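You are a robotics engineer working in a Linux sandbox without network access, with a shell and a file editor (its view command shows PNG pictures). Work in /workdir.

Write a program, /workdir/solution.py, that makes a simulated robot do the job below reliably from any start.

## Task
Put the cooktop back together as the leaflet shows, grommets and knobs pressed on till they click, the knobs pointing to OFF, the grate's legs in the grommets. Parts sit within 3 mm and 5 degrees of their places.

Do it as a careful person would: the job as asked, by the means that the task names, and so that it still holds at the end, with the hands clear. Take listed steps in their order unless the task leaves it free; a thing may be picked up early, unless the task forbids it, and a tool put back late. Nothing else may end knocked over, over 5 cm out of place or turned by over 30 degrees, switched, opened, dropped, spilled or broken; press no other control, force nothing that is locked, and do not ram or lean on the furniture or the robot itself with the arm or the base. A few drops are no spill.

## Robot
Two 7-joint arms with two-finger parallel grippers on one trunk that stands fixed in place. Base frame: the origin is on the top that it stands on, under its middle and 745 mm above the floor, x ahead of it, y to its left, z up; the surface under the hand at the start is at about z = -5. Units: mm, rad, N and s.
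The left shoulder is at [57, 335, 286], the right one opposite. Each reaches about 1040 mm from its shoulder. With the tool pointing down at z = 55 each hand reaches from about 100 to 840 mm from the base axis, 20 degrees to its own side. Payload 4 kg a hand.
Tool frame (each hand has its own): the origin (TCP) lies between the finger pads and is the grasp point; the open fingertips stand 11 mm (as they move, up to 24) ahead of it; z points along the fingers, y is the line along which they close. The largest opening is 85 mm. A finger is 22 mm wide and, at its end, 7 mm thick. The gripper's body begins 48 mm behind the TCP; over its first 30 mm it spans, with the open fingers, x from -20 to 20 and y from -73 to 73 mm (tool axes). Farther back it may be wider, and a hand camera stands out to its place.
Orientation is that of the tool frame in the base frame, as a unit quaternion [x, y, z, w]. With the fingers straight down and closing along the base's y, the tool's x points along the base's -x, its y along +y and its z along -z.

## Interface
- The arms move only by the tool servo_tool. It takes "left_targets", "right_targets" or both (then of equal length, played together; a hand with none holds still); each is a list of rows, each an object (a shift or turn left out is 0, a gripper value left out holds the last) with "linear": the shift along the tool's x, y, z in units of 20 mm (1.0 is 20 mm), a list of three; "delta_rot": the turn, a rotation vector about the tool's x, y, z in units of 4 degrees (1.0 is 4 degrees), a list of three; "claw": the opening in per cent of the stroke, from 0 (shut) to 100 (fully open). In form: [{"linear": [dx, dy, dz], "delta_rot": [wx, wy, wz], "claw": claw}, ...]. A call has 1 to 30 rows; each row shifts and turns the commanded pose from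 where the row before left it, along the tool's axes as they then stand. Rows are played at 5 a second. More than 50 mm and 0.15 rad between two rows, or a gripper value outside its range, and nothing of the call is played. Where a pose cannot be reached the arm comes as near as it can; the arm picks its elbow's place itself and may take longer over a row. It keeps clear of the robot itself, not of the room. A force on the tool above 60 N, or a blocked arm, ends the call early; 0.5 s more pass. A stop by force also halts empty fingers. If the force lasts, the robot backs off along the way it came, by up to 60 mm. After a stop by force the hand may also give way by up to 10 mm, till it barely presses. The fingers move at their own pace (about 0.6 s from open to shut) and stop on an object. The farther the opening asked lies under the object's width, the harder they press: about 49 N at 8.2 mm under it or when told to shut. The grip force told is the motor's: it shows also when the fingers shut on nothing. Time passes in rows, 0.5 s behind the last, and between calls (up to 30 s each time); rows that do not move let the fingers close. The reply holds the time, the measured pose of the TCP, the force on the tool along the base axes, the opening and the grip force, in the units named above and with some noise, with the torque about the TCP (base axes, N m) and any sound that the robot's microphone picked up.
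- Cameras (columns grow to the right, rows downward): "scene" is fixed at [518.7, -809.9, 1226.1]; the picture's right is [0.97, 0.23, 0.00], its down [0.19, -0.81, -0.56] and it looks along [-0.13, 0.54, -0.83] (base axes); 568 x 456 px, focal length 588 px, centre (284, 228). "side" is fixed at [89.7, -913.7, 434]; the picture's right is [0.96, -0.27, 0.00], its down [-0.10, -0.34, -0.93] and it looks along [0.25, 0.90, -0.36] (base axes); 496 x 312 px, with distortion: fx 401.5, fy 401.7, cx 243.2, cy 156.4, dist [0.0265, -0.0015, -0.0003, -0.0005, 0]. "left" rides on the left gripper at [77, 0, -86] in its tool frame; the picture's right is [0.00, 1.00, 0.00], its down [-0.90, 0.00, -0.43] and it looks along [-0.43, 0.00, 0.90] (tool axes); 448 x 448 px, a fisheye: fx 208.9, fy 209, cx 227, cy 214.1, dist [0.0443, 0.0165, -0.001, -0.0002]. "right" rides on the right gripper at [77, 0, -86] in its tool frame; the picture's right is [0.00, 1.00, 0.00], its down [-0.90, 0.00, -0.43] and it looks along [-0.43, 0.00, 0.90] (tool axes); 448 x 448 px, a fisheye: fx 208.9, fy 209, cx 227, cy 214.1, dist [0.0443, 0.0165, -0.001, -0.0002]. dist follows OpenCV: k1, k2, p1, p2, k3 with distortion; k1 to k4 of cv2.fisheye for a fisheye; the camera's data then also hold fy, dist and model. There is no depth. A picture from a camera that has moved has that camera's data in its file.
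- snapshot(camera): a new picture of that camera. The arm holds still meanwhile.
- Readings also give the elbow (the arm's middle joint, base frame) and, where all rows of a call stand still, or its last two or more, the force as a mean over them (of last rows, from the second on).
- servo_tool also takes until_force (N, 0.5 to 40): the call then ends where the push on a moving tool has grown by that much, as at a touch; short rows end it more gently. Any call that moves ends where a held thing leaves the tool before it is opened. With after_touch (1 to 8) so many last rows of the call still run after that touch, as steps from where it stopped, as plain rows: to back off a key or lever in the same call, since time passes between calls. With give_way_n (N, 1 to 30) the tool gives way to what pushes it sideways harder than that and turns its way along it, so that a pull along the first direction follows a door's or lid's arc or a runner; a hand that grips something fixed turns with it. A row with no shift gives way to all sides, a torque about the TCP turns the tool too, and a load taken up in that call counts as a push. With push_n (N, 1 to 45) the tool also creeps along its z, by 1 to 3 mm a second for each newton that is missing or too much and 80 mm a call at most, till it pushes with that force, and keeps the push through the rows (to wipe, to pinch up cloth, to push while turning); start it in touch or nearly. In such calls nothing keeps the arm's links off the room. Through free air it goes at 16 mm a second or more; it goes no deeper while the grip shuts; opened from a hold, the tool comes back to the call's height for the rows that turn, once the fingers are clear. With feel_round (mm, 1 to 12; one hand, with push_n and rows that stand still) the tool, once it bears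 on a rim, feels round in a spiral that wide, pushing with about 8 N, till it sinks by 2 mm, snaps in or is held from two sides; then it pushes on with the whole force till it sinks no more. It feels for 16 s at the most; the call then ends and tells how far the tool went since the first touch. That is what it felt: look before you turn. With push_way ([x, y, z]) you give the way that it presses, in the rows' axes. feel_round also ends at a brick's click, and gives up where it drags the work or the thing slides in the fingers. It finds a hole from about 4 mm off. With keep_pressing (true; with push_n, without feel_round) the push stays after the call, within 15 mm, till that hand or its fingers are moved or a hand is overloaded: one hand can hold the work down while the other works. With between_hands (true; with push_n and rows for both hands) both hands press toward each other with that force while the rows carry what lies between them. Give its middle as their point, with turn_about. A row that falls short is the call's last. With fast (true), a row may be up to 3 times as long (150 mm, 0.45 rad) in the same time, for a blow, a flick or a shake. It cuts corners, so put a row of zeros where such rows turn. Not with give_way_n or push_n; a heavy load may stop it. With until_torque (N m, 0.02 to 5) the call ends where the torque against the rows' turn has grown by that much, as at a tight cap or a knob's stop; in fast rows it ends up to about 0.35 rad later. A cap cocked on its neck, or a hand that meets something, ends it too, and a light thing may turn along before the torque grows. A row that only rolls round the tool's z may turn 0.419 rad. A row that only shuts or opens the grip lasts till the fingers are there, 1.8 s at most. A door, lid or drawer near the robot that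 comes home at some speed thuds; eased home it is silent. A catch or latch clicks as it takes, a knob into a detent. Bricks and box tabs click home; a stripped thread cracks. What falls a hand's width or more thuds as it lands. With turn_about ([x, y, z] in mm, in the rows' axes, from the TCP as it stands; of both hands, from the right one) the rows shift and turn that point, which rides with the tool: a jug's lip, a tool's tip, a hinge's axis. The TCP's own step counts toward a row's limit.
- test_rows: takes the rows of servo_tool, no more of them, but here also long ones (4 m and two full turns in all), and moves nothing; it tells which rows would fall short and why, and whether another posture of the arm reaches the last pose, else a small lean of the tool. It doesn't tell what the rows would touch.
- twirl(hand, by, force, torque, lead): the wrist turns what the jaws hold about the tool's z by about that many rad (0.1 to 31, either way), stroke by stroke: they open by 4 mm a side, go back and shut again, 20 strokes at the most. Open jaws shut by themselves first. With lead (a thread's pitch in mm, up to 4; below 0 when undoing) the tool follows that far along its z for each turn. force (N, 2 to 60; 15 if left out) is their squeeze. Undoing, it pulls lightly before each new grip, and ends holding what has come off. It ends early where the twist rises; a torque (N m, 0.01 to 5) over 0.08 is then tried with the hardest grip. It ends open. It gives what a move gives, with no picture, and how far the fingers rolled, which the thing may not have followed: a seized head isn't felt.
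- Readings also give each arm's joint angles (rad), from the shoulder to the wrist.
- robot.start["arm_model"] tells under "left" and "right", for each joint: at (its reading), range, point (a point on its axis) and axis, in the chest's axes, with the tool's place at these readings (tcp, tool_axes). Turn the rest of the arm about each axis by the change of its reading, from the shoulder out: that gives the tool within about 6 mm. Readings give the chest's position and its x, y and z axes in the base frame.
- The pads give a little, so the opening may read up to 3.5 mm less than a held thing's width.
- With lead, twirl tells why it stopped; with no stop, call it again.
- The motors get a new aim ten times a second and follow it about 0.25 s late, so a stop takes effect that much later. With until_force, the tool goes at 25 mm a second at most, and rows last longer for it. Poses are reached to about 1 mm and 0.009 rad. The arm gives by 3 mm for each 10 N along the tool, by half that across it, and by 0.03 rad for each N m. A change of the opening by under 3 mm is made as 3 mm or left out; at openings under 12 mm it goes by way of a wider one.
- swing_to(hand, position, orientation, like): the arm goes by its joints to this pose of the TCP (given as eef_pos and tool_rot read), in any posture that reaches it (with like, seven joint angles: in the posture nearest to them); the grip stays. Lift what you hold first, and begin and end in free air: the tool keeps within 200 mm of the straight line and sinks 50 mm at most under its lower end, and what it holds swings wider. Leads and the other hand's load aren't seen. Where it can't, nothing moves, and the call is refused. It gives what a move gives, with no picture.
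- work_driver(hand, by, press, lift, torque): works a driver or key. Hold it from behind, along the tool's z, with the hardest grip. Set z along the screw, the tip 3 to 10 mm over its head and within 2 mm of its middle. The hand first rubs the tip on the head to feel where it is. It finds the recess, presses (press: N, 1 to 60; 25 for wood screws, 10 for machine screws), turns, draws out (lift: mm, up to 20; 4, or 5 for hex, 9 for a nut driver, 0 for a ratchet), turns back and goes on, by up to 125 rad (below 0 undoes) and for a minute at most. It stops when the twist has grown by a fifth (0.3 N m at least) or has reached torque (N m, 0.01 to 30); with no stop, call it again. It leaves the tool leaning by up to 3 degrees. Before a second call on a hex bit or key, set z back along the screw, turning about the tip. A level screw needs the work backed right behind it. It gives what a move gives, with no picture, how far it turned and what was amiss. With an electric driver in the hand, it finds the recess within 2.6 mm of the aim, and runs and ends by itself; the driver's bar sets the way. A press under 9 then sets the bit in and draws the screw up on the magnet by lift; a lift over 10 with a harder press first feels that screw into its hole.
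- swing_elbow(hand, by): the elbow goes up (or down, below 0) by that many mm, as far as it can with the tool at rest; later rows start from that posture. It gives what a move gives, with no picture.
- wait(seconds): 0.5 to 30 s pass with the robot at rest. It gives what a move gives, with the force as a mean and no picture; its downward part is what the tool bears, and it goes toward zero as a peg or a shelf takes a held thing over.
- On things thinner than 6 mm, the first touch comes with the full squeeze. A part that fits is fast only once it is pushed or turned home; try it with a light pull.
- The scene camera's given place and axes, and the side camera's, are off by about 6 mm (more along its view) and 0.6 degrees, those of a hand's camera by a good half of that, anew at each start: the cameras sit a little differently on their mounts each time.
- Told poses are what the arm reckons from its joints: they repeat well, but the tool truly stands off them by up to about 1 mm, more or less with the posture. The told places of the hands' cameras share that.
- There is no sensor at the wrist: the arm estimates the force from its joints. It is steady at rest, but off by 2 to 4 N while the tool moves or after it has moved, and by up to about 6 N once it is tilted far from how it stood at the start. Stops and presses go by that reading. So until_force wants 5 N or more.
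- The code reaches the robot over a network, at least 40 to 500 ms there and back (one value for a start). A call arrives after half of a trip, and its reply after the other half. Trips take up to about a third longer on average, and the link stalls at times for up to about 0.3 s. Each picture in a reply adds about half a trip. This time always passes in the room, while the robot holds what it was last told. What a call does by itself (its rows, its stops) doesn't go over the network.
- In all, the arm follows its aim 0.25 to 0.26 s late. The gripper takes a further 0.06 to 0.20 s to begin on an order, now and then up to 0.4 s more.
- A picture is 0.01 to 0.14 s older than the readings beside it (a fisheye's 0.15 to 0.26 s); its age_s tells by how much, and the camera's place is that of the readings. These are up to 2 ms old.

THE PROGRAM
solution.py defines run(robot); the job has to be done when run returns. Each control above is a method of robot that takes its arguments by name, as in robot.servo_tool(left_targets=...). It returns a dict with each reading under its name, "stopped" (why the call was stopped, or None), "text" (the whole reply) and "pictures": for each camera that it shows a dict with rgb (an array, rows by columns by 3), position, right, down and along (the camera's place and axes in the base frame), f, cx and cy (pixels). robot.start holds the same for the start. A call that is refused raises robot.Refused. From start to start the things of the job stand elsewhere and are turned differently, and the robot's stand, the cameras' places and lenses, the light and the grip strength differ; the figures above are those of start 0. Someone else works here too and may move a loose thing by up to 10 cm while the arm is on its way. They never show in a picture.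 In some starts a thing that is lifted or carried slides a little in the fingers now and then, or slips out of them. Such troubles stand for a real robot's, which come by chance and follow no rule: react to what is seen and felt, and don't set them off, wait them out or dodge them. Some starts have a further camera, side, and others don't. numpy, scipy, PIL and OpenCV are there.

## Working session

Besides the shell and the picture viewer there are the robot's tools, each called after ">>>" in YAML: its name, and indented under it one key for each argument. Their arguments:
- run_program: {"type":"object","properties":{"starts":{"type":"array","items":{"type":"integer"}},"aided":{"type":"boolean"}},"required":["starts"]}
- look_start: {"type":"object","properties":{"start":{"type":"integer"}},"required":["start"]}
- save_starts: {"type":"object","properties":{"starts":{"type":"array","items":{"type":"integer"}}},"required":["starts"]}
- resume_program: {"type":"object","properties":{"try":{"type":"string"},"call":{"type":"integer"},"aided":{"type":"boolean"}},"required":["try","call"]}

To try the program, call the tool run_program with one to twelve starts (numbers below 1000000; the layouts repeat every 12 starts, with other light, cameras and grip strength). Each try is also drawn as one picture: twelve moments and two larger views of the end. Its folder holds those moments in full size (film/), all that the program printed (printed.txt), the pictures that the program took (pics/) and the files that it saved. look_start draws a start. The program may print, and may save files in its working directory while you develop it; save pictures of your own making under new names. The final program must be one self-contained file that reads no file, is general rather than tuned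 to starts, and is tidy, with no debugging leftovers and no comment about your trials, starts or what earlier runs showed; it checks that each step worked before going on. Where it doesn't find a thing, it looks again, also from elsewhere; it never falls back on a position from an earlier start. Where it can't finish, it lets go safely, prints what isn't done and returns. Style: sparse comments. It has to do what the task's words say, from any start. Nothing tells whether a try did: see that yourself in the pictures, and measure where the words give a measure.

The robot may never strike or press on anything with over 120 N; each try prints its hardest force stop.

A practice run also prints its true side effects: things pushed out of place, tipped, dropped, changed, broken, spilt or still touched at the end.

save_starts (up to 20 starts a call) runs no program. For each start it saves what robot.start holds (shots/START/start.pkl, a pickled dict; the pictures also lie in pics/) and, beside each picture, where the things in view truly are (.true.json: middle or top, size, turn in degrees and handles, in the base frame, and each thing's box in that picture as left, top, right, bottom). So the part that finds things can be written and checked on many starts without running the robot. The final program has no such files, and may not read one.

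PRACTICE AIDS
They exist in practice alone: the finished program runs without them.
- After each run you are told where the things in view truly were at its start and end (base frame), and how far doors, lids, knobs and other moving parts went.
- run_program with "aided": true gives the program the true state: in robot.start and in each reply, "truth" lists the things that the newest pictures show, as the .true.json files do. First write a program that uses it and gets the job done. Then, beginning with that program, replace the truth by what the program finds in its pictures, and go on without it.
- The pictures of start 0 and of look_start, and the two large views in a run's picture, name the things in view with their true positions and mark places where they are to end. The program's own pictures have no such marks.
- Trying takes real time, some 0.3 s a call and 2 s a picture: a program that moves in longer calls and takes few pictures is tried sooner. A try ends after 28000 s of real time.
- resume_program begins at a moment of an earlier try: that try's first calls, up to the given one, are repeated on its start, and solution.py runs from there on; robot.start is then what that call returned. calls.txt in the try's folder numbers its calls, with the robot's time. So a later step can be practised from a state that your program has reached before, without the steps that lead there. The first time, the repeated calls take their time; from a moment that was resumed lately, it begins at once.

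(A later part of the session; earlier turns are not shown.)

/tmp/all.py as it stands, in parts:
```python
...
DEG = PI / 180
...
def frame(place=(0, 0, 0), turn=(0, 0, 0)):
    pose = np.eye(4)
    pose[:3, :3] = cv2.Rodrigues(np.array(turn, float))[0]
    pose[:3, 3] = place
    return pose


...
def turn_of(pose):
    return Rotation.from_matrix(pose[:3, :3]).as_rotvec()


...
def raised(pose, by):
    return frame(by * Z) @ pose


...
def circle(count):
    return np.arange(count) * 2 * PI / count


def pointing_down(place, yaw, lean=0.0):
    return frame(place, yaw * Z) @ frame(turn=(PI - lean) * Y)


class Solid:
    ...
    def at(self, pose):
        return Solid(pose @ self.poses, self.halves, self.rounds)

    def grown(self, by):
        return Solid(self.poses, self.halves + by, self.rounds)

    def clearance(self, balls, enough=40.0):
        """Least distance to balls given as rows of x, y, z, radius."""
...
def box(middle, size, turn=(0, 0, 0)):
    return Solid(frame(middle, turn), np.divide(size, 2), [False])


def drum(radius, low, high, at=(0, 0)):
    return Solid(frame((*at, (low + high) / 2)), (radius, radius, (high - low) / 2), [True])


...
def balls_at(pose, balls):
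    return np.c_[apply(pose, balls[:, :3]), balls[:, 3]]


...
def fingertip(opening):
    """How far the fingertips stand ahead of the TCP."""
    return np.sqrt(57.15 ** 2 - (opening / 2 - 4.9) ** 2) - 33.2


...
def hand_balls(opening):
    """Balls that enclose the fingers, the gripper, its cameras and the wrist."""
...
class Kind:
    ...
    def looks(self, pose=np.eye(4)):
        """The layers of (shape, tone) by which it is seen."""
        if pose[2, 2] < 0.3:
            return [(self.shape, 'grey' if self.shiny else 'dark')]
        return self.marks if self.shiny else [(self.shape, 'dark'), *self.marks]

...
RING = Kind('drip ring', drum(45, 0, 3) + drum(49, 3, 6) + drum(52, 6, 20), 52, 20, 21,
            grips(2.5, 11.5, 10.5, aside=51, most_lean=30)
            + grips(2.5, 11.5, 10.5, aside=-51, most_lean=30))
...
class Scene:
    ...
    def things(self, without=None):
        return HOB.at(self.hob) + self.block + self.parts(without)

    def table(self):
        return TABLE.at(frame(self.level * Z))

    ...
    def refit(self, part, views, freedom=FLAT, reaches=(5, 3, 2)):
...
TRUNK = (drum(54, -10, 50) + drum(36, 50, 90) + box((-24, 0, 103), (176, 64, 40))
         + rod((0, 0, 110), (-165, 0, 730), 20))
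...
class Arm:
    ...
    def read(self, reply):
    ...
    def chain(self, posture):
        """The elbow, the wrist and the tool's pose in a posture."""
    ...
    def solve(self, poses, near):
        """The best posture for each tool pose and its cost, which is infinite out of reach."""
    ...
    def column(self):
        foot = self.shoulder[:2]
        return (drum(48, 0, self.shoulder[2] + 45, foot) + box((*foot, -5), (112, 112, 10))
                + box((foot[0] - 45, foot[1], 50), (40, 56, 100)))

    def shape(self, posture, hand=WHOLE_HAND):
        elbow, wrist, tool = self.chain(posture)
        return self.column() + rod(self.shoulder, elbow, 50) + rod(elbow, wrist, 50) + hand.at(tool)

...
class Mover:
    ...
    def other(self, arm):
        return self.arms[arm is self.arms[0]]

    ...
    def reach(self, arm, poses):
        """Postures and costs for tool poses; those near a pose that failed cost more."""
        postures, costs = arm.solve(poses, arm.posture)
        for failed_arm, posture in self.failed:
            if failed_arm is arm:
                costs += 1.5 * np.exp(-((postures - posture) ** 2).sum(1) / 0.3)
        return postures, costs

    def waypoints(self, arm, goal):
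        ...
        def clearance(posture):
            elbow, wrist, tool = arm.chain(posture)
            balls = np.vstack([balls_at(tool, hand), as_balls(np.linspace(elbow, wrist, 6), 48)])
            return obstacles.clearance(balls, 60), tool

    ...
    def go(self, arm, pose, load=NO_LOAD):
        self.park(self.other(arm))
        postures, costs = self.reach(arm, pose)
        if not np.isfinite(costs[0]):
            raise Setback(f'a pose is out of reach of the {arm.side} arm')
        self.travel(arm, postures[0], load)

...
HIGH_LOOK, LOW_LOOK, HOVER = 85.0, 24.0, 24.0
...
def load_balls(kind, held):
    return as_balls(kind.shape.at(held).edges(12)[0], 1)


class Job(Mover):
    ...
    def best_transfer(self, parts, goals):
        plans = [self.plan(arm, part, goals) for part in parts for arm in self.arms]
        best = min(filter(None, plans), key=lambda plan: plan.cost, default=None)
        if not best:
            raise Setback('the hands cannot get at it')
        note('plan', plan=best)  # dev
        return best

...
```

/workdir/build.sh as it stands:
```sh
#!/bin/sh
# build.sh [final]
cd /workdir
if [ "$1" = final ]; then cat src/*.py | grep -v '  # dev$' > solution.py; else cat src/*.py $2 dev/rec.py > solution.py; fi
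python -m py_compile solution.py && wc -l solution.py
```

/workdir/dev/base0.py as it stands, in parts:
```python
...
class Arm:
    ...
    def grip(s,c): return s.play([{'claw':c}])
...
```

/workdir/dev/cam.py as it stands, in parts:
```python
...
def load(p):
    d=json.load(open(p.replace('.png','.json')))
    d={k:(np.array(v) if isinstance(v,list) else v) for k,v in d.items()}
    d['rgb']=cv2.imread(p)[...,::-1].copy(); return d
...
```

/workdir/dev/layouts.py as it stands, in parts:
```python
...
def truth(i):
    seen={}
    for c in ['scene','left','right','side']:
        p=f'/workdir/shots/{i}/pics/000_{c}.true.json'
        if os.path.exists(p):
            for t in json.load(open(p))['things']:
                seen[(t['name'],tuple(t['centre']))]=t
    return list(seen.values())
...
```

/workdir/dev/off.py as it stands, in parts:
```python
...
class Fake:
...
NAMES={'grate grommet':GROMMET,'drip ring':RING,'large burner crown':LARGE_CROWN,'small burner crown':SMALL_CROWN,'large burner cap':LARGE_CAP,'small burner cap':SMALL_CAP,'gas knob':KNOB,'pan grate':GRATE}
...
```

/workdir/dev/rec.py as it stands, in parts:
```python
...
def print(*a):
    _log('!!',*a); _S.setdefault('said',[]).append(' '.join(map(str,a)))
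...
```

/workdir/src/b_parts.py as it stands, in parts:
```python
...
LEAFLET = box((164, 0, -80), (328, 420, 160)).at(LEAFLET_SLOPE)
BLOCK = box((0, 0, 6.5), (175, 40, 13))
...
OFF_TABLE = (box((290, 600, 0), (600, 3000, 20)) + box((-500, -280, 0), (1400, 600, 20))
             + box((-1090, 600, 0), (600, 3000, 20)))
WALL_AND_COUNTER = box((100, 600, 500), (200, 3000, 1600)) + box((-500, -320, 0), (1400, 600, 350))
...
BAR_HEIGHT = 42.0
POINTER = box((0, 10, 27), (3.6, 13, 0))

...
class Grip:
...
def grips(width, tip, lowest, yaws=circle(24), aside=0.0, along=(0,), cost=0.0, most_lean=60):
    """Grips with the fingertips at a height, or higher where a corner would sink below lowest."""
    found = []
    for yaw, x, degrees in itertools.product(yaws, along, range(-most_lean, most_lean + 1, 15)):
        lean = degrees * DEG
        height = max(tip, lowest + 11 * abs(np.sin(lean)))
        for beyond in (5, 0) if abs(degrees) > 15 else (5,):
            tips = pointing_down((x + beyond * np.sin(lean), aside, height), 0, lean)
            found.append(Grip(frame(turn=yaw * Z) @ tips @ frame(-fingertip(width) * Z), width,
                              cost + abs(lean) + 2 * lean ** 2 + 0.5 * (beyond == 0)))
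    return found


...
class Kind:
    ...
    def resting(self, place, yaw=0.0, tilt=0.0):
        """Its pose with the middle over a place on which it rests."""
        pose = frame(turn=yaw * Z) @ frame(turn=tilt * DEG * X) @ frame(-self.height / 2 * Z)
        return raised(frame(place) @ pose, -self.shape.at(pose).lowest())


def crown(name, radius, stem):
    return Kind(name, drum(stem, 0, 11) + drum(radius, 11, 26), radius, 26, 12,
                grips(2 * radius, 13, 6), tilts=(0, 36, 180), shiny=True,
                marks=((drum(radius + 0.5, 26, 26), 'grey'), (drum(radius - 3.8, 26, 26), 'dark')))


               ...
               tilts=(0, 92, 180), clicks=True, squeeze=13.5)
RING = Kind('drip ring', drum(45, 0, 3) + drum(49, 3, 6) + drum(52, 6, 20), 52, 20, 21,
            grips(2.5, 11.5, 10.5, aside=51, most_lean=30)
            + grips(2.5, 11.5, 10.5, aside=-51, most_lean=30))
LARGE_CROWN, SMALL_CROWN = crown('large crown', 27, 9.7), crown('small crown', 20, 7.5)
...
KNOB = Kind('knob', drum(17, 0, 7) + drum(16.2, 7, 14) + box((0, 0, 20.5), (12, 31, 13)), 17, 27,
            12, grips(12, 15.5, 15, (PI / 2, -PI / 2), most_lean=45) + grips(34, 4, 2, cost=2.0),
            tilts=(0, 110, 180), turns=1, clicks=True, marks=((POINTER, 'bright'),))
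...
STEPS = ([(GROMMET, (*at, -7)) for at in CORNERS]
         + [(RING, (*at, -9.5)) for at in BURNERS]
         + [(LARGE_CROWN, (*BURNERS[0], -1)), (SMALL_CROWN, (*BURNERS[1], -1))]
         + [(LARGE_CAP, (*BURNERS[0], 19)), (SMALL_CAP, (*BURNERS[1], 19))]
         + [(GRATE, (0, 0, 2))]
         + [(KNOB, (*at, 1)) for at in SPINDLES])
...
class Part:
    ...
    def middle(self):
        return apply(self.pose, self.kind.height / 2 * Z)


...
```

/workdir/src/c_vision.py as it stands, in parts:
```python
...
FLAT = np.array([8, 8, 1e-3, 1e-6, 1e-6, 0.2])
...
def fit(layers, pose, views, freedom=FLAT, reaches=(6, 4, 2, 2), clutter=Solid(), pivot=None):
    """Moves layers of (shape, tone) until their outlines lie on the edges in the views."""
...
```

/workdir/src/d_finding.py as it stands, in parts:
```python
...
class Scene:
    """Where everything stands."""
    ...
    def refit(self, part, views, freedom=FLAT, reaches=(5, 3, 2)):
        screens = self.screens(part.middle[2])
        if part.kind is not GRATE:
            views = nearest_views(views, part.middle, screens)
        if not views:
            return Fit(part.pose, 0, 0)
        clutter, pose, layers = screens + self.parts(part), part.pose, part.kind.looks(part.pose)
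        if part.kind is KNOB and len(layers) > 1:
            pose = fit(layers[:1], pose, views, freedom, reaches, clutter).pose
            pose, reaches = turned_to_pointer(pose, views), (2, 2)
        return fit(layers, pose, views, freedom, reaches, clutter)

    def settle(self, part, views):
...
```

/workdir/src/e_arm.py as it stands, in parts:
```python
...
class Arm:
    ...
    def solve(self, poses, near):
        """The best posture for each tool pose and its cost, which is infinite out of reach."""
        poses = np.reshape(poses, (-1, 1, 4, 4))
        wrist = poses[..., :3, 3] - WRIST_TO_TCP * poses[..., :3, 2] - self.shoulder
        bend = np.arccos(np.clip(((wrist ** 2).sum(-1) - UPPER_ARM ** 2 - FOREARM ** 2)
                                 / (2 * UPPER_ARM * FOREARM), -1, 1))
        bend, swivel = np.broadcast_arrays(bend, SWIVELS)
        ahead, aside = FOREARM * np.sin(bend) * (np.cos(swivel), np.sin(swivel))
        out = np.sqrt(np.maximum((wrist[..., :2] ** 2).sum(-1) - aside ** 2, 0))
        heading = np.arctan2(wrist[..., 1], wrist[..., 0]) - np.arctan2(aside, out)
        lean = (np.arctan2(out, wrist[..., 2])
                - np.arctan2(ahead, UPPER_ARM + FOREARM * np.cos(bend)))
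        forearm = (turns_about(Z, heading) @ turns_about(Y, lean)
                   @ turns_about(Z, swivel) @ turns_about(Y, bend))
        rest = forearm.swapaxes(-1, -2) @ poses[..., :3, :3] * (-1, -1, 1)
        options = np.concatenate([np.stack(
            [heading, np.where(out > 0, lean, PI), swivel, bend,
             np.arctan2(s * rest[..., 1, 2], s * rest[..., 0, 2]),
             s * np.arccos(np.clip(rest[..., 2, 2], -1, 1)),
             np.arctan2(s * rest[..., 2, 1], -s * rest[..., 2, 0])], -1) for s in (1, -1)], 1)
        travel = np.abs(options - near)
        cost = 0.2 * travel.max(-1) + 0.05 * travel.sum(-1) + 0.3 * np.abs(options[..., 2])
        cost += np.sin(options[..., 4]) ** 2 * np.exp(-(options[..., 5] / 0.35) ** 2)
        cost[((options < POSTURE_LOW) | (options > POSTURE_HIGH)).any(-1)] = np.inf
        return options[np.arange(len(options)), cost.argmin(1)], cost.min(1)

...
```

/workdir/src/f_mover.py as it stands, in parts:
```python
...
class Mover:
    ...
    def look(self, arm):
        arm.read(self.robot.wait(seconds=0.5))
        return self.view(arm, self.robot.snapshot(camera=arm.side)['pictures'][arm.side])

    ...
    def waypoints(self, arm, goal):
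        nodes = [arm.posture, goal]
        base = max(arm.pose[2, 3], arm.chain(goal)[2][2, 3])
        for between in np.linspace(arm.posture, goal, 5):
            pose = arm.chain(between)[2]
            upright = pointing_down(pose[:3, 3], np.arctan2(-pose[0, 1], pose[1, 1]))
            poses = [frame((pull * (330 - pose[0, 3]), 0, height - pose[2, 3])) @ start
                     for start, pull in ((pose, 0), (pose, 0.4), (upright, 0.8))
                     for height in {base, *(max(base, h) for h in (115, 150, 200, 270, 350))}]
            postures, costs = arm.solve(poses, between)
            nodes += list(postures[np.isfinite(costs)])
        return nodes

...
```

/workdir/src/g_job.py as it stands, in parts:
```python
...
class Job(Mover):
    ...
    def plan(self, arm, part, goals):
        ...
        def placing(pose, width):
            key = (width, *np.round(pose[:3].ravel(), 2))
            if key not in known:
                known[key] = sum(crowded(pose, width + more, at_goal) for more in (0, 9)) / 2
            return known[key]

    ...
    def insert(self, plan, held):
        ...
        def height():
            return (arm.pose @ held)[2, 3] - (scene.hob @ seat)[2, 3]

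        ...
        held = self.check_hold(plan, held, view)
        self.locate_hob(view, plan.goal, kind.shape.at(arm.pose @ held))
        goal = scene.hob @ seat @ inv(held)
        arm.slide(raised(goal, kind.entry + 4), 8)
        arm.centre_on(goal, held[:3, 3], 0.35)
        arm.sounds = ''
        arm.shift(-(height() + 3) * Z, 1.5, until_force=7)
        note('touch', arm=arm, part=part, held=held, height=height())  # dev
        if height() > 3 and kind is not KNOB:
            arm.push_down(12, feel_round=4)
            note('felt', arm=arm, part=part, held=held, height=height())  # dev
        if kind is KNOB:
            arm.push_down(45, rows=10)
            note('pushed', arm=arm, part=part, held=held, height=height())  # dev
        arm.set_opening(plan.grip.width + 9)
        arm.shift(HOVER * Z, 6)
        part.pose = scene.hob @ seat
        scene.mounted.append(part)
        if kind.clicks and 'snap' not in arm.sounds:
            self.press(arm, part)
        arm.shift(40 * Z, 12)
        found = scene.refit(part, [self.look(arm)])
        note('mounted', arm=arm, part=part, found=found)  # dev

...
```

```bash
cd /workdir && python - <<'E'
s=open('src/b_parts.py').read()
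s=s.replace("POINTER = box((0, 10, 27), (3.6, 13, 0))","POINTER = box((0, 8.6, 27.2), (3.5, 14.6, 0))")
s=s.replace("drum(radius + 0.5, 26, 26), 'grey'), (drum(radius - 3.8, 26, 26)","drum(radius + 0.3, 26, 26), 'grey'), (drum(radius - 4.2, 25, 25)")
s=s.replace("drum(45, 0, 3) + drum(49, 3, 6) + drum(52, 6, 20), 52, 20, 21,","drum(42, 0, 8) + drum(53.3, 8, 19), 53, 20, 21,")
s=s.replace("aside=-51, most_lean=30))","aside=-51, most_lean=30),\n            marks=((drum(16.7, 0.5, 0.5), 'bright'),))")
open('src/b_parts.py','w').write(s)
s=open('src/d_finding.py').read()
s=s.replace("""        if part.kind is KNOB and len(layers) > 1:
""","""        if part.kind is KNOB and len(layers) > 1:
""").replace("""        return fit(layers, pose, views, freedom, reaches, clutter)
""","""        found = fit(layers, pose, views, freedom, reaches, clutter)
        if part.kind.turns > 2:
            found.pose = found.pose @ frame(turn=-turn_of(inv(pose) @ found.pose) * Z)
        return found
""")
open('src/d_finding.py','w').write(s)
E
cat > dev/plan_test.py <<'E'
from off import *
import off
cal=pickle.load(open('/tmp/cal.pkl','rb'))
def make(n):
    start=pickle.load(open(f'/workdir/shots/{n}/start.pkl','rb'))
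    job=Job(Fake(start));_,hob,tb,leaf=cal[n];T=layouts.truth(n)
    sc=job.scene=Scene(hob);z=sc.level
    t=[t for t in T if t['name']=='leaflet'][0];leaf=frame((*t['centre'][:2],z),(t['yaw']+90)*DEG*Z)@frame(-95*X)
    sc.leaflet=LEAFLET.at(leaf);sc.furniture=sc.leaflet.grown(4)+WALL_AND_COUNTER.at(tb).grown(10);sc.off_table=OFF_TABLE.at(tb)
    t=[t for t in T if t['name']=='grommet block'][0];sc.block=BLOCK.at(frame((*t['centre'][:2],z),(t['yaw']+90)*DEG*Z))
    z0=[t for t in T if t['name']=='cooktop'][0]['foot_top_z'][0]
    for t in T:
        if t['name'] in NAMES: k=NAMES[t['name']];sc.loose.append(Part(k,k.resting((*t['centre'][:2],z+t['foot_top_z'][0]-z0),t['yaw']*DEG,t['tilt'])))
    for a in job.arms:
        a.posture=a.rest;a.pose=a.chain(a.rest)[2]
        def swing(q,a=a): a.posture=q;a.pose=a.aim=a.chain(q)[2];job.zs.append(round(a.pose[2,3]));return True
        a.swing=swing
    job.zs=[]
    return job
yl=lambda P:'%.0f/%.0f'%(np.arctan2(-P[0,1],P[1,1])/DEG,np.arcsin(P[2,0])/DEG)
def step(job,kind,place,show=True):
    sc=job.scene;t0=time.time();job.zs=[]
    goals=np.array([sc.hob@frame(place,y*Z) for y in circle(kind.turns)])
    parts=[p for p in sc.loose if p.kind is kind];ok=True
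    try:
        q=job.best_transfer(parts,goals);a=q.arm;p=q.part;parts=[p]
        s=f"{kind.name} {p.middle[:2].round()} {a.side} {yl(p.pose@q.grip.pose)} > {yl(q.goal@q.grip.pose)} o{q.opening} c{q.cost:.1f}"
        a.opening=q.opening;job.go(a,raised(p.pose@q.grip.pose,HIGH_LOOK));sc.loose.remove(p);a.opening=q.grip.width
        a.swing(a.solve(raised(p.pose@q.grip.pose,60),a.posture)[0][0]);job.zs=[]
        job.go(a,raised(q.goal@q.grip.pose,kind.entry+HOVER),load_balls(kind,inv(q.grip.pose)))
        if show and (q.cost>2 or max(job.zs)>170): print('   ',s,job.zs,'%.1fs'%(time.time()-t0))
    except Setback as e:
        ok=False
        if show: print('    FAIL',kind.name,parts[0].middle.round(),e)
        if parts[0] in sc.loose: sc.loose.remove(parts[0])
    sc.mounted.append(Part(kind,goals[0]));return ok
if __name__=='__main__':
    for n in [int(a) for a in sys.argv[1:]] or list(range(11))+[23]:
        job=make(n);print(n)
        for kind,place in STEPS: step(job,kind,place)
E
cd dev; python plan_test.py
```

```text
0
    FAIL grommet [136. 347.   4.] the hands cannot get at it
    FAIL large crown [ 67. -76.   8.] the hands cannot get at it
1
    FAIL grommet [153. 321.   3.] the hands cannot get at it
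    FAIL grommet [457. 228.   3.] the hands cannot get at it
2
    grommet [141. 249.] right 174/-0 > -103/0 o34 c3.0 [97] 0.4s
3
    FAIL grommet [163. 441.   4.] the hands cannot get at it
    FAIL grommet [145. 398.   4.] the hands cannot get at it
    FAIL small crown [618. -38.   8.] the hands cannot get at it
4
    knob [266. 428.] left -143/-15 > -10/-15 o28 c2.1 [200, 150, 120] 1.4s
5
    FAIL grommet [285. 281.   1.] the hands cannot get at it
    knob [86. 25.] left -175/-15 > 56/-15 o50 c5.6 [104] 0.4s
6
    grommet [376. 250.] right -117/-0 > 177/-0 o34 c2.4 [97, 96] 0.8s
    FAIL knob [213. 355.   8.] the right arm found no free way
7
8
    FAIL grommet [148. 289.  -1.] the hands cannot get at it
    grate [397. 437.] left -174/-0 > 101/-0 o22 c1.4 [150, 200, 125] 1.9s
9
    FAIL grommet [438. 327.   7.] the hands cannot get at it
    knob [228. 294.] right -129/-0 > 91/-0 o28 c2.0 [120, 120] 0.1s
10
    FAIL grommet [269. 386.  -0.] the hands cannot get at it
    large crown [110. -56.] left 100/-0 > 152/0 o70 c2.4 [103, 103] 0.6s
    knob [602. 394.] left -118/-0 > -148/-0 o50 c5.3 [115, 135, 150, 99] 1.3s
23
    FAIL grommet [222. 363.   2.] the hands cannot get at it
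```

```bash
cd /workdir && sed -i 's/known\[key\] = sum(crowded(pose, width + more, at_goal) for more in (0, 9)) \/ 2/known[key] = np.mean([crowded(raised(pose, 3.5), width + more, at_goal)\n                                      for more in (0, 9)])/' src/g_job.py && cd dev && cat > t.py <<'E'
from plan_test import *
def why(n,xy):
    job=make(n);sc=job.scene;p=min(sc.loose,key=lambda p:norm(p.middle[:2]-xy));print(n,p.kind.name,p.middle)
    for a in job.arms:
        P=p.pose@[g.pose for g in p.kind.grips];c=np.maximum(job.reach(a,P)[1],job.reach(a,raised(P,HIGH_LOOK))[1]);R=[]
        for g,pose,ci in zip(p.kind.grips,P,c):
            if np.isfinite(ci):
                b=balls_at(pose,hand_balls(g.width+7));b=np.vstack([b+(0,0,l,0) for l in(0,20,45,85)]);o=job.other(a)
                cl=np.array([s.clearance(b) for s in(sc.furniture,TRUNK,a.column(),o.shape(o.rest),sc.table(),sc.things(p))]);R.append((cl.min(),yl(pose),cl))
        for r in sorted(R,key=lambda r:-r[0])[:2]: print('  ',a.side,len(R),r[1:])
why(0,(67,-76));why(3,(618,-38));why(5,(285,281));why(0,(136,347));why(5,(86,25));why(10,(602,394));why(1,(457,228))
E
python t.py; python plan_test.py | grep FAIL
```

```text
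0 large crown [ 67.   -76.     8.49]
   right 198 ('-22/45', array([40.  , 11.2 , 40.  , 40.  ,  8.02, 26.83]))
   right 198 ('-22/45', array([40.  , 14.49, 40.  , 40.  ,  8.02, 24.89]))
   left 286 ('83/-15', array([40.  , 12.51, 40.  , 40.  , 12.07, 40.  ]))
   left 286 ('98/-15', array([40.  , 22.39, 40.  , 40.  , 12.07, 40.  ]))
3 small crown [618.   -38.     7.57]
   right 234 ('61/-15', array([17.76, 40.  , 40.  , 40.  , 11.56, 40.  ]))
   right 234 ('76/-15', array([27.43, 40.  , 40.  , 40.  , 11.56, 40.  ]))
   left 204 ('61/-15', array([17.76, 40.  , 40.  , 40.  , 11.56, 40.  ]))
   left 204 ('76/-15', array([27.43, 40.  , 40.  , 40.  , 11.56, 40.  ]))
5 grommet [285.  281.    1.5]
   right 190 ('-68/33', array([40.  , 40.  , 40.  , 40.  , -2.95, -5.19]))
   right 190 ('-69/34', array([40.  , 40.  , 40.  , 40.  ,  1.1 , -5.75]))
   left 191 ('-68/33', array([40.  , 40.  , 40.  , 40.  , -2.95, -5.19]))
   left 191 ('-69/34', array([40.  , 40.  , 40.  , 40.  ,  1.1 , -5.75]))
0 grommet [136.   347.     4.49]
   right 195 ('162/-15', array([40.  , 40.  , 40.  ,  8.29,  6.87, 40.  ]))
   right 195 ('177/-15', array([40.  , 40.  , 40.  , 10.76,  6.87, 40.  ]))
   left 104 ('132/-45', array([40.  , 40.  ,  7.57, 40.  ,  5.64,  7.75]))
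   left 104 ('162/-45', array([40.  , 40.  , 13.3 , 40.  ,  5.64, 11.59]))
5 knob [86.   25.    8.53]
   right 288 ('35/45', array([40.  ,  5.93, 40.  , 40.  ,  3.5 , 13.28]))
   right 288 ('35/45', array([40.  ,  8.98, 40.  , 40.  ,  3.5 , 11.81]))
   left 269 ('35/45', array([40.  ,  5.93, 40.  , 40.  ,  3.5 , 13.28]))
   left 269 ('35/45', array([40.  ,  8.98, 40.  , 40.  ,  3.5 , 11.81]))
10 knob [602.   394.     4.25]
   right 44 ('-163/60', array([-25.86,  40.  ,  40.  ,  40.  ,   3.14,  -0.  ]))
   right 44 ('-163/60', array([-29.27,  40.  ,  40.  ,  40.  ,   3.14,   2.  ]))
   left 304 ('-58/-0', array([ 4.9 , 40.  , 40.  , 40.  ,  4.57, 40.  ]))
   left 304 ('-103/-0', array([ 4.9 , 40.  , 40.  , 40.  ,  4.57, 34.7 ]))
1 grommet [457.   228.     2.81]
   right 189 ('100/-15', array([28.02, 40.  , 40.  , 40.  ,  6.87, -1.78]))
   right 189 ('-80/15', array([28.02, 40.  , 40.  , 40.  ,  6.87, -1.78]))
   left 286 ('100/-15', array([28.02, 40.  , 40.  , 40.  ,  6.87, -1.78]))
   left 286 ('-80/15', array([28.02, 40.  , 40.  , 40.  ,  6.87, -1.78]))
    FAIL grommet [457. 228.   3.] the hands cannot get at it
    FAIL grommet [285. 281.   1.] the hands cannot get at it
    FAIL knob [213. 355.   8.] the right arm found no free way
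```

```bash
cd /workdir && python - <<'E'
s=open('src/b_parts.py').read()
s=s.replace("grips(2 * radius, 13, 6)","grips(2 * radius, 13, 8)")
s=s.replace('''        for beyond in (5, 0) if abs(degrees) > 15 else (5,):
            tips = pointing_down((x + beyond * np.sin(lean), aside, height), 0, lean)
            found.append(Grip(frame(turn=yaw * Z) @ tips @ frame(-fingertip(width) * Z), width,
                              cost + abs(lean) + 2 * lean ** 2 + 0.5 * (beyond == 0)))
''','''        for off in (0, -4 * np.sign(lean)) if abs(degrees) > 15 else (0, -5, 5):
            tips = pointing_down((x + 5 * np.sin(lean) + off, aside, height), 0, lean)
            found.append(Grip(frame(turn=yaw * Z) @ tips @ frame(-fingertip(width) * Z), width,
                              cost + abs(lean) + 2 * lean ** 2 + 0.15 * abs(off)))
''')
open('src/b_parts.py','w').write(s)
E
cd dev; cat > t.py <<'E'
from plan_test import *
print(pointing_down((0,0,0),0,.3)[:3,2])
job=make(6)
r=job.route
def route(arm,goal,load):
    try: return r(arm,goal,load)
    except Setback:
        print(arm.posture,goal,arm.pose[:3,3],arm.chain(goal)[2][:3,3],yl(arm.pose),yl(arm.chain(goal)[2]),len(job.waypoints(arm,goal)));raise
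job.route=route
for kind,place in STEPS: step(job,kind,place)
E
python t.py
```

```text
[ 0.3   0.   -0.96]
[-0.5  -0.15  0.    1.25  0.    1.85  0.98] [1.35 1.17 0.   0.46 0.   1.51 0.32] [ 302.55 -462.4   540.4 ] [213.   355.   119.13] 96/6 -121/-0 5
    FAIL knob [213. 355.   8.] the right arm found no free way
```

```bash
cd /workdir && python - <<'E'
s=open('src/f_mover.py').read()
s=s.replace("base = max(arm.pose[2, 3], arm.chain(goal)[2][2, 3])","base = min(arm.pose[2, 3], arm.chain(goal)[2][2, 3])")
s=s.replace("for height in {base, *(max(base, h) for h in (115, 150, 200, 270, 350))}]","for height in {max(base, h) for h in (95, 120, 150, 200, 270, 350, 450)}]")
open('src/f_mover.py','w').write(s)
s=open('src/e_arm.py').read()
s=s.replace("        cost[((options <","        cost += 2 * np.maximum(0.9 - options[..., 3], 0)\n        cost[((options <")
open('src/e_arm.py','w').write(s)
s=open('src/g_job.py').read()
s=s.replace("if height() > 3 and kind is not KNOB:","if height() > (6 if kind is RING else 3.5):")
s=s.replace("""        found = scene.refit(part, [self.look(arm)])
""","""        found = fit([(shape, 'any') for shape, _ in kind.looks()], part.pose, [self.look(arm)],
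                    FLAT, (2, 2))
""")
open('src/g_job.py','w').write(s)
E
cd dev; python plan_test.py; cd ..; ./build.sh
```

```text
0
    grommet [136. 347.] left 177/-45 > -146/-45 o34 c2.8 [120, 94] 0.4s
1
    grommet [153. 321.] right 156/-15 > -116/-15 o34 c2.1 [95, 95] 0.5s
    grommet [457. 228.] right -80/-0 > -146/-0 o34 c2.7 [111, 120, 96] 1.0s
2
    grommet [141. 249.] right 174/-15 > -118/-15 o34 c2.3 [95, 96] 0.3s
3
4
    knob [266. 428.] left -143/-15 > -10/-15 o28 c2.1 [200, 150, 120] 2.5s
5
    FAIL grommet [285. 281.   1.] the hands cannot get at it
    knob [86. 25.] left -175/-15 > 56/-15 o50 c5.6 [104] 0.7s
6
    knob [213. 355.] right -121/-0 > 87/-0 o28 c2.6 [140, 150, 116] 1.6s
7
8
    grate [397. 437.] left -174/-0 > 101/-0 o22 c1.4 [150, 200, 125] 4.0s
9
10
    knob [602. 394.] left -103/-0 > -133/-0 o50 c4.6 [120, 150, 120, 99] 1.4s
23
1365 solution.py
```

>>> run_program:
  starts: [0,1,2,3,4,6,7,8]
  aided: true

```text
start 0: the program ran to its end; ended at 786 s after 503 calls; force stops 0; side effects: none; picture: runs/013_start0/film.png
truly, at the start (base frame, mm): cooktop middle [307.0, 27.0, 24.0], turned -86.0 degrees; drip ring middle [237.0, -352.0, 5.0], turned 156.0 degrees; large burner crown middle [67.0, -76.0, 8.0], turned -172.0 degrees; large burner cap middle [381.0, -230.0, 2.0], turned -146.0 degrees; drip ring middle [406.0, -376.0, 5.0], turned -52.0 degrees; small burner crown middle [122.0, -221.0, 8.0], turned -73.0 degrees; small burner cap middle [624.0, -294.0, 2.0], turned 116.0 degrees; pan grate middle [379.0, 490.0, 18.0], turned -78.0 degrees; gas knob middle [223.0, 297.0, 9.0], turned 19.0 degrees; gas knob middle [133.0, 247.0, 9.0], turned 17.0 degrees; grate grommet middle [139.0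, 135.0, 4.0], turned 159.0 degrees; grate grommet middle [136.0, 347.0, 4.0], turned 87.0 degrees; grate grommet middle [443.0, 232.0, 4.0], turned -64.0 degrees; grate grommet middle [541.0, 250.0, 4.0], turned 63.0 degrees; grommet block middle [397.0, 271.0, 2.0], turned -86.0 degrees; leaflet middle [609.0, -22.0, 128.0], turned -87.0 degrees
truly, at the end (base frame, mm): cooktop middle [307.0, 27.0, 24.0], turned -86.0 degrees; drip ring middle [328.0, 114.0, 41.0], turned -166.0 degrees; large burner crown middle [327.0, 114.0, 52.0], turned 147.0 degrees; large burner cap middle [327.0, 113.0, 66.0], turned -92.0 degrees; drip ring middle [337.0, -56.0, 41.0], turned -3.0 degrees; small burner crown middle [337.0, -56.0, 52.0], turned 21.0 degrees; small burner cap middle [337.0, -56.0, 66.0], turned -166.0 degrees; pan grate middle [333.0, 29.0, 65.0], turned -86.0 degrees; gas knob middle [214.0, 107.0, 55.0], turned -86.0 degrees; gas knob middle [225.0, -63.0, 55.0], turned -87.0 degrees; grate grommet middle [250.0, 179.0, 42.0], turned -167.0 degrees; grate grommet middle [269.0, -130.0, 42.0], turned 97.0 degrees; grate grommet middle [414.0, -121.0, 42.0], turned -94.0 degrees; grate grommet middle [395.0, 188.0, 42.0], turned 53.0 degrees
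Trying the grommet again: the right arm refused a swing: it found no way there; nothing mo; Trying the grommet again: the right arm refused a swing: it found no way there; nothing mo; Trying the grommet again: the right arm refused a swing: it found no way there; nothing mo; Trying the large cap again: the left arm stopped on its way: stopped (left hand): the held cpu 50 real 751

start 1: the program ran to its end; ended at 758 s after 477 calls; force stops 0; side effects: none; picture: runs/013_start1/film.png
truly, at the start (base frame, mm): cooktop middle [344.0, 13.0, 23.0], turned -86.0 degrees; drip ring middle [260.0, -372.0, 4.0], turned 165.0 degrees; large burner crown middle [170.0, -81.0, 7.0], turned -66.0 degrees; large burner cap middle [302.0, -224.0, 1.0], turned 3.0 degrees; drip ring middle [429.0, -269.0, 4.0], turned -113.0 degrees; small burner crown middle [528.0, -451.0, 7.0], turned -167.0 degrees; small burner cap middle [575.0, -300.0, 1.0], turned -123.0 degrees; pan grate middle [391.0, 499.0, 16.0], turned -89.0 degrees; gas knob middle [133.0, 83.0, 7.0], turned 151.0 degrees; gas knob middle [486.0, 124.0, 7.0], turned 93.0 degrees; grate grommet middle [153.0, 321.0, 3.0], turned 6.0 degrees; grate grommet middle [190.0, 98.0, 3.0], turned -41.0 degrees; grate grommet middle [457.0, 228.0, 3.0], turned 25.0 degrees; grate grommet middle [553.0, 331.0, 3.0], turned 113.0 degrees; grommet block middle [434.0, 257.0, 0.0], turned -86.0 degrees; leaflet middle [622.0, 31.0, 127.0], turned -86.0 degrees
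truly, at the end (base frame, mm): cooktop middle [344.0, 13.0, 23.0], turned -86.0 degrees; drip ring middle [374.0, -71.0, 40.0], turned -146.0 degrees; large burner crown middle [363.0, 100.0, 51.0], turned -78.0 degrees; large burner cap middle [364.0, 100.0, 65.0], turned 7.0 degrees; drip ring middle [364.0, 100.0, 40.0], turned -50.0 degrees; small burner crown middle [374.0, -70.0, 51.0], turned -119.0 degrees; small burner cap middle [374.0, -70.0, 65.0], turned -74.0 degrees; pan grate middle [369.0, 15.0, 64.0], turned -86.0 degrees; gas knob middle [250.0, 92.0, 53.0], turned -86.0 degrees; gas knob middle [261.0, -77.0, 53.0], turned -86.0 degrees; grate grommet middle [306.0, -144.0, 41.0], turned 56.0 degrees; grate grommet middle [451.0, -135.0, 41.0], turned -1.0 degrees; grate grommet middle [286.0, 165.0, 41.0], turned 12.0 degrees; grate grommet middle [431.0, 174.0, 41.0], turned 71.0 degrees
Trying the small cap again: the fingers did not close on it; Trying the small cap again: a small cap had been moved cpu 45 real 761

start 2: the program ran to its end; ended at 739 s after 504 calls; force stops 0; side effects: none; picture: runs/013_start2/film.png
truly, at the start (base frame, mm): cooktop middle [284.0, 86.0, 24.0], turned -178.0 degrees; drip ring middle [300.0, -299.0, 5.0], turned 106.0 degrees; large burner crown middle [136.0, -162.0, 8.0], turned -76.0 degrees; large burner cap middle [221.0, -117.0, 2.0], turned -101.0 degrees; drip ring middle [472.0, -330.0, 5.0], turned 143.0 degrees; small burner crown middle [455.0, -102.0, 8.0], turned -113.0 degrees; small burner cap middle [496.0, -186.0, 2.0], turned -44.0 degrees; pan grate middle [245.0, 528.0, 18.0], turned -17.0 degrees; gas knob middle [214.0, 339.0, 9.0], turned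 106.0 degrees; gas knob middle [264.0, 250.0, 9.0], turned -14.0 degrees; grate grommet middle [141.0, 249.0, 4.0], turned -81.0 degrees; grate grommet middle [389.0, 295.0, 4.0], turned 8.0 degrees; grate grommet middle [505.0, 456.0, 4.0], turned 88.0 degrees; grate grommet middle [507.0, 411.0, 4.0], turned 69.0 degrees; leaflet middle [610.0, 117.0, 128.0], turned -89.0 degrees; grommet block middle [420.0, 355.0, 2.0], turned -89.0 degrees
truly, at the end (base frame, mm): cooktop middle [284.0, 86.0, 24.0], turned -178.0 degrees; drip ring middle [369.0, 64.0, 41.0], turned 108.0 degrees; large burner crown middle [370.0, 64.0, 52.0], turned -164.0 degrees; large burner cap middle [371.0, 64.0, 66.0], turned -99.0 degrees; drip ring middle [200.0, 58.0, 41.0], turned -155.0 degrees; small burner crown middle [201.0, 59.0, 52.0], turned -80.0 degrees; small burner cap middle [201.0, 58.0, 66.0], turned 2.0 degrees; pan grate middle [285.0, 61.0, 65.0], turned -178.0 degrees; gas knob middle [197.0, 171.0, 55.0], turned -178.0 degrees; gas knob middle [367.0, 177.0, 55.0], turned -178.0 degrees; grate grommet middle [438.0, 139.0, 42.0], turned -93.0 degrees; grate grommet middle [442.0, -6.0, 42.0], turned -36.0 degrees; grate grommet middle [133.0, -16.0, 42.0], turned -20.0 degrees; grate grommet middle [128.0, 129.0, 44.0], turned 157.0 degrees
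Trying the grommet again: it slipped out of the fingers; Trying the grommet again: a grommet had been moved; Trying the grommet again: a pose is out of reach of the left arm; Trying the grommet again: the hands cannot get at it; Trying the grommet again: the hands cannot get at it cpu 50 real 715

start 3: the program ran to its end; ended at 739 s after 502 calls; force stops 0; side effects: none; picture: runs/013_start3/film.png
truly, at the start (base frame, mm): cooktop middle [346.0, 219.0, 23.0], turned -96.0 degrees; drip ring middle [163.0, -184.0, 4.0], turned 121.0 degrees; large burner crown middle [152.0, 76.0, 7.0], turned -16.0 degrees; large burner cap middle [456.0, -79.0, 1.0], turned -36.0 degrees; drip ring middle [501.0, -226.0, 4.0], turned 138.0 degrees; small burner crown middle [618.0, -38.0, 7.0], turned 31.0 degrees; small burner cap middle [354.0, -39.0, 1.0], turned -10.0 degrees; pan grate middle [253.0, 633.0, 17.0], turned 167.0 degrees; gas knob middle [172.0, 197.0, 8.0], turned -5.0 degrees; gas knob middle [486.0, 544.0, 8.0], turned -168.0 degrees; grate grommet middle [163.0, 441.0, 3.0], turned 34.0 degrees; grate grommet middle [145.0, 398.0, 3.0], turned 24.0 degrees; grate grommet middle [603.0, 552.0, 3.0], turned 87.0 degrees; grate grommet middle [545.0, 533.0, 3.0], turned -175.0 degrees; grommet block middle [429.0, 465.0, 1.0], turned -89.0 degrees; leaflet middle [614.0, 223.0, 127.0], turned -91.0 degrees
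truly, at the end (base frame, mm): cooktop middle [346.0, 219.0, 23.0], turned -96.0 degrees; drip ring middle [381.0, 300.0, 40.0], turned -156.0 degrees; large burner crown middle [380.0, 301.0, 51.0], turned 52.0 degrees; large burner cap middle [381.0, 301.0, 65.0], turned 3.0 degrees; drip ring middle [362.0, 131.0, 40.0], turned -154.0 degrees; small burner crown middle [362.0, 132.0, 51.0], turned 174.0 degrees; small burner cap middle [362.0, 132.0, 65.0], turned -1.0 degrees; pan grate middle [371.0, 216.0, 64.0], turned 84.0 degrees; gas knob middle [249.0, 144.0, 54.0], turned -96.0 degrees; gas knob middle [268.0, 313.0, 54.0], turned -96.0 degrees; grate grommet middle [316.0, 378.0, 42.0], turned -19.0 degrees; grate grommet middle [282.0, 70.0, 42.0], turned -85.0 degrees; grate grommet middle [460.0, 362.0, 42.0], turned 157.0 degrees
Trying the knob again: it slipped out of the fingers; Trying the knob again: it slipped out of the fingers cpu 53 real 713

start 4: the program ran to its end; ended at 685 s after 457 calls; force stops 0; side effects: none; picture: runs/013_start4/film.png
truly, at the start (base frame, mm): cooktop middle [344.0, 133.0, 27.0], turned -100.0 degrees; drip ring middle [137.0, -165.0, 8.0], turned -92.0 degrees; large burner crown middle [257.0, -231.0, 11.0], turned 122.0 degrees; large burner cap middle [114.0, 45.0, 5.0], turned 35.0 degrees; drip ring middle [477.0, -300.0, 8.0], turned 42.0 degrees; small burner crown middle [572.0, -161.0, 11.0], turned 165.0 degrees; small burner cap middle [280.0, -105.0, 5.0], turned 54.0 degrees; pan grate middle [537.0, 625.0, 20.0], turned -148.0 degrees; gas knob middle [134.0, 183.0, 11.0], turned -37.0 degrees; gas knob middle [266.0, 428.0, 11.0], turned 127.0 degrees;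 grate grommet middle [499.0, 355.0, 7.0], turned 58.0 degrees; grate grommet middle [312.0, 541.0, 7.0], turned -41.0 degrees; grate grommet middle [607.0, 417.0, 7.0], turned -142.0 degrees; grate grommet middle [395.0, 352.0, 7.0], turned 97.0 degrees; grommet block middle [470.0, 400.0, 4.0], turned -95.0 degrees; leaflet middle [640.0, 139.0, 131.0], turned -95.0 degrees
truly, at the end (base frame, mm): cooktop middle [344.0, 133.0, 27.0], turned -100.0 degrees; drip ring middle [385.0, 212.0, 44.0], turned -12.0 degrees; large burner crown middle [384.0, 212.0, 55.0], turned 172.0 degrees; large burner cap middle [384.0, 213.0, 69.0], turned 85.0 degrees; drip ring middle [354.0, 44.0, 44.0], turned -1.0 degrees; small burner crown middle [354.0, 45.0, 55.0], turned -174.0 degrees; small burner cap middle [354.0, 45.0, 69.0], turned 74.0 degrees; pan grate middle [369.0, 128.0, 68.0], turned 80.0 degrees; gas knob middle [272.0, 233.0, 57.0], turned -100.0 degrees; gas knob middle [242.0, 65.0, 57.0], turned -100.0 degrees; grate grommet middle [412.0, -37.0, 45.0], turned 24.0 degrees; grate grommet middle [269.0, -11.0, 45.0], turned -138.0 degrees; grate grommet middle [325.0, 294.0, 45.0], turned -167.0 degrees; grate grommet middle [468.0, 268.0, 45.0], turned 86.0 degrees
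 cpu 50 real 705

start 6: the program ran to its end; ended at 858 s after 492 calls; force stops 0; side effects: none; picture: runs/013_start6/film.png
truly, at the start (base frame, mm): cooktop middle [250.0, 18.0, 24.0], turned -3.0 degrees; drip ring middle [300.0, -356.0, 5.0], turned -84.0 degrees; large burner crown middle [134.0, -210.0, 8.0], turned 76.0 degrees; large burner cap middle [297.0, -197.0, 2.0], turned -108.0 degrees; drip ring middle [458.0, -373.0, 5.0], turned 47.0 degrees; small burner crown middle [488.0, -185.0, 8.0], turned 42.0 degrees; small burner cap middle [607.0, -212.0, 2.0], turned -111.0 degrees; pan grate middle [446.0, 546.0, 17.0], turned -5.0 degrees; gas knob middle [213.0, 355.0, 8.0], turned 149.0 degrees; gas knob middle [290.0, 240.0, 8.0], turned -127.0 degrees; grate grommet middle [237.0, 217.0, 4.0], turned -35.0 degrees; grate grommet middle [445.0, 207.0, 4.0], turned -63.0 degrees; grate grommet middle [634.0, 370.0, 4.0], turned -105.0 degrees; grate grommet middle [376.0, 250.0, 4.0], turned -147.0 degrees; grommet block middle [453.0, 314.0, 1.0], turned -91.0 degrees; leaflet middle [621.0, 72.0, 127.0], turned -91.0 degrees
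truly, at the end (base frame, mm): cooktop middle [250.0, 18.0, 24.0], turned -3.0 degrees; drip ring middle [166.0, 47.0, 41.0], turned -89.0 degrees; large burner crown middle [166.0, 48.0, 52.0], turned 87.0 degrees; large burner cap middle [166.0, 48.0, 66.0], turned -63.0 degrees; drip ring middle [337.0, 39.0, 41.0], turned 104.0 degrees; small burner crown middle [337.0, 38.0, 52.0], turned 69.0 degrees; small burner cap middle [336.0, 39.0, 66.0], turned -10.0 degrees; pan grate middle [251.0, 44.0, 64.0], turned -3.0 degrees; gas knob middle [330.0, -74.0, 54.0], turned -3.0 degrees; gas knob middle [160.0, -65.0, 54.0], turned -4.0 degrees; grate grommet middle [93.0, -21.0, 42.0], turned -71.0 degrees; grate grommet middle [364.0, 214.0, 4.0], turned -122.0 degrees; grate grommet middle [410.0, 107.0, 42.0], turned -109.0 degrees; grate grommet middle [101.0, 124.0, 43.0], turned 170.0 degrees
Trying the grommet again: a grommet had been moved; Trying the grommet again: a pose is out of reach of the left arm; Trying the grommet again: the hands cannot get at it; Trying the grommet again: the hands cannot get at it; Trying the grommet again: the hands cannot get at it; Trying the grommet again: the hands cannot get at it; Trying the grommet again: the hands cannot get at it; Trying the grommet again: the hands cannot get at it; Trying the grate again: it slipped out of the fingers cpu 56 real 782

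start 7: the program ran to its end; ended at 785 s after 523 calls; force stops 0; side effects: none; picture: runs/013_start7/film.png
truly, at the start (base frame, mm): cooktop middle [343.0, 169.0, 27.0], turned -96.0 degrees; drip ring middle [207.0, -182.0, 8.0], turned 36.0 degrees; large burner crown middle [300.0, -64.0, 11.0], turned 92.0 degrees; large burner cap middle [39.0, 130.0, 5.0], turned -119.0 degrees; drip ring middle [364.0, -239.0, 8.0], turned -17.0 degrees; small burner crown middle [395.0, -80.0, 11.0], turned 149.0 degrees; small burner cap middle [514.0, -148.0, 5.0], turned 153.0 degrees; pan grate middle [575.0, 552.0, 20.0], turned 177.0 degrees; gas knob middle [163.0, 113.0, 11.0], turned 96.0 degrees; gas knob middle [194.0, 358.0, 11.0], turned 24.0 degrees; grate grommet middle [259.0, 521.0, 7.0], turned 17.0 degrees; grate grommet middle [251.0, 600.0, 7.0], turned -135.0 degrees; grate grommet middle [508.0, 433.0, 7.0], turned 83.0 degrees; grate grommet middle [494.0, 215.0, 7.0], turned 22.0 degrees; grommet block middle [474.0, 394.0, 4.0], turned -96.0 degrees; leaflet middle [625.0, 124.0, 130.0], turned -100.0 degrees
truly, at the end (base frame, mm): cooktop middle [343.0, 169.0, 27.0], turned -96.0 degrees; drip ring middle [359.0, 81.0, 44.0], turned 73.0 degrees; large burner crown middle [377.0, 251.0, 55.0], turned 145.0 degrees; large burner cap middle [378.0, 251.0, 69.0], turned -96.0 degrees; drip ring middle [377.0, 250.0, 44.0], turned 53.0 degrees; small burner crown middle [359.0, 81.0, 55.0], turned 158.0 degrees; small burner cap middle [359.0, 81.0, 69.0], turned -168.0 degrees; pan grate middle [367.0, 166.0, 67.0], turned 84.0 degrees; gas knob middle [265.0, 263.0, 57.0], turned -96.0 degrees; gas knob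 middle [246.0, 94.0, 57.0], turned -97.0 degrees; grate grommet middle [423.0, 4.0, 45.0], turned -60.0 degrees; grate grommet middle [313.0, 328.0, 45.0], turned 165.0 degrees; grate grommet middle [457.0, 312.0, 45.0], turned 76.0 degrees; grate grommet middle [279.0, 20.0, 45.0], turned 72.0 degrees
Trying the grommet again: it slipped out of the fingers; Trying the grommet again: it slipped out of the fingers; Trying the drip ring again: a drip ring had been moved cpu 51 real 756

start 8: the program ran to its end; ended at 791 s after 491 calls; force stops 0; side effects: none; picture: runs/013_start8/film.png
truly, at the start (base frame, mm): cooktop middle [337.0, -38.0, 19.0], turned -79.0 degrees; drip ring middle [220.0, -395.0, 0.0], turned 28.0 degrees; large burner crown middle [358.0, -383.0, 3.0], turned 6.0 degrees; large burner cap middle [157.0, -158.0, -3.0], turned 133.0 degrees; drip ring middle [516.0, -442.0, 0.0], turned 10.0 degrees; small burner crown middle [422.0, -296.0, 3.0], turned 14.0 degrees; small burner cap middle [507.0, -278.0, -3.0], turned -36.0 degrees; pan grate middle [397.0, 437.0, 13.0], turned -174.0 degrees; gas knob middle [126.0, -66.0, 4.0], turned 170.0 degrees; gas knob middle [185.0, 206.0, 4.0], turned -116.0 degrees; grate grommet middle [262.0, 233.0, -1.0], turned -85.0 degrees; grate grommet middle [148.0, 289.0, -1.0], turned -97.0 degrees; grate grommet middle [457.0, 255.0, 5.0], turned -100.0 degrees; grate grommet middle [427.0, 194.0, -1.0], turned 96.0 degrees; leaflet middle [588.0, 7.0, 123.0], turned -84.0 degrees; grommet block middle [435.0, 259.0, -3.0], turned -100.0 degrees
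truly, at the end (base frame, mm): cooktop middle [336.0, -38.0, 19.0], turned -79.0 degrees; drip ring middle [378.0, -117.0, 36.0], turned 113.0 degrees; large burner crown middle [344.0, 50.0, 47.0], turned 78.0 degrees; large burner cap middle [344.0, 51.0, 61.0], turned -170.0 degrees; drip ring middle [344.0, 49.0, 36.0], turned 81.0 degrees; small burner crown middle [378.0, -116.0, 47.0], turned 55.0 degrees; small burner cap middle [378.0, -115.0, 61.0], turned -39.0 degrees; pan grate middle [361.0, -33.0, 60.0], turned 101.0 degrees; gas knob middle [267.0, -139.0, 50.0], turned -79.0 degrees; gas knob middle [233.0, 28.0, 50.0], turned -79.0 degrees; grate grommet middle [259.0, 105.0, 37.0], turned -105.0 degrees; grate grommet middle [320.0, -199.0, 37.0], turned -74.0 degrees; grate grommet middle [463.0, -171.0, 37.0], turned -130.0 degrees; grate grommet middle [401.0, 133.0, 37.0], turned 64.0 degrees
Trying the knob again: the left arm stopped on its way: stopped (left hand): the held thin cpu 50 real 780
```

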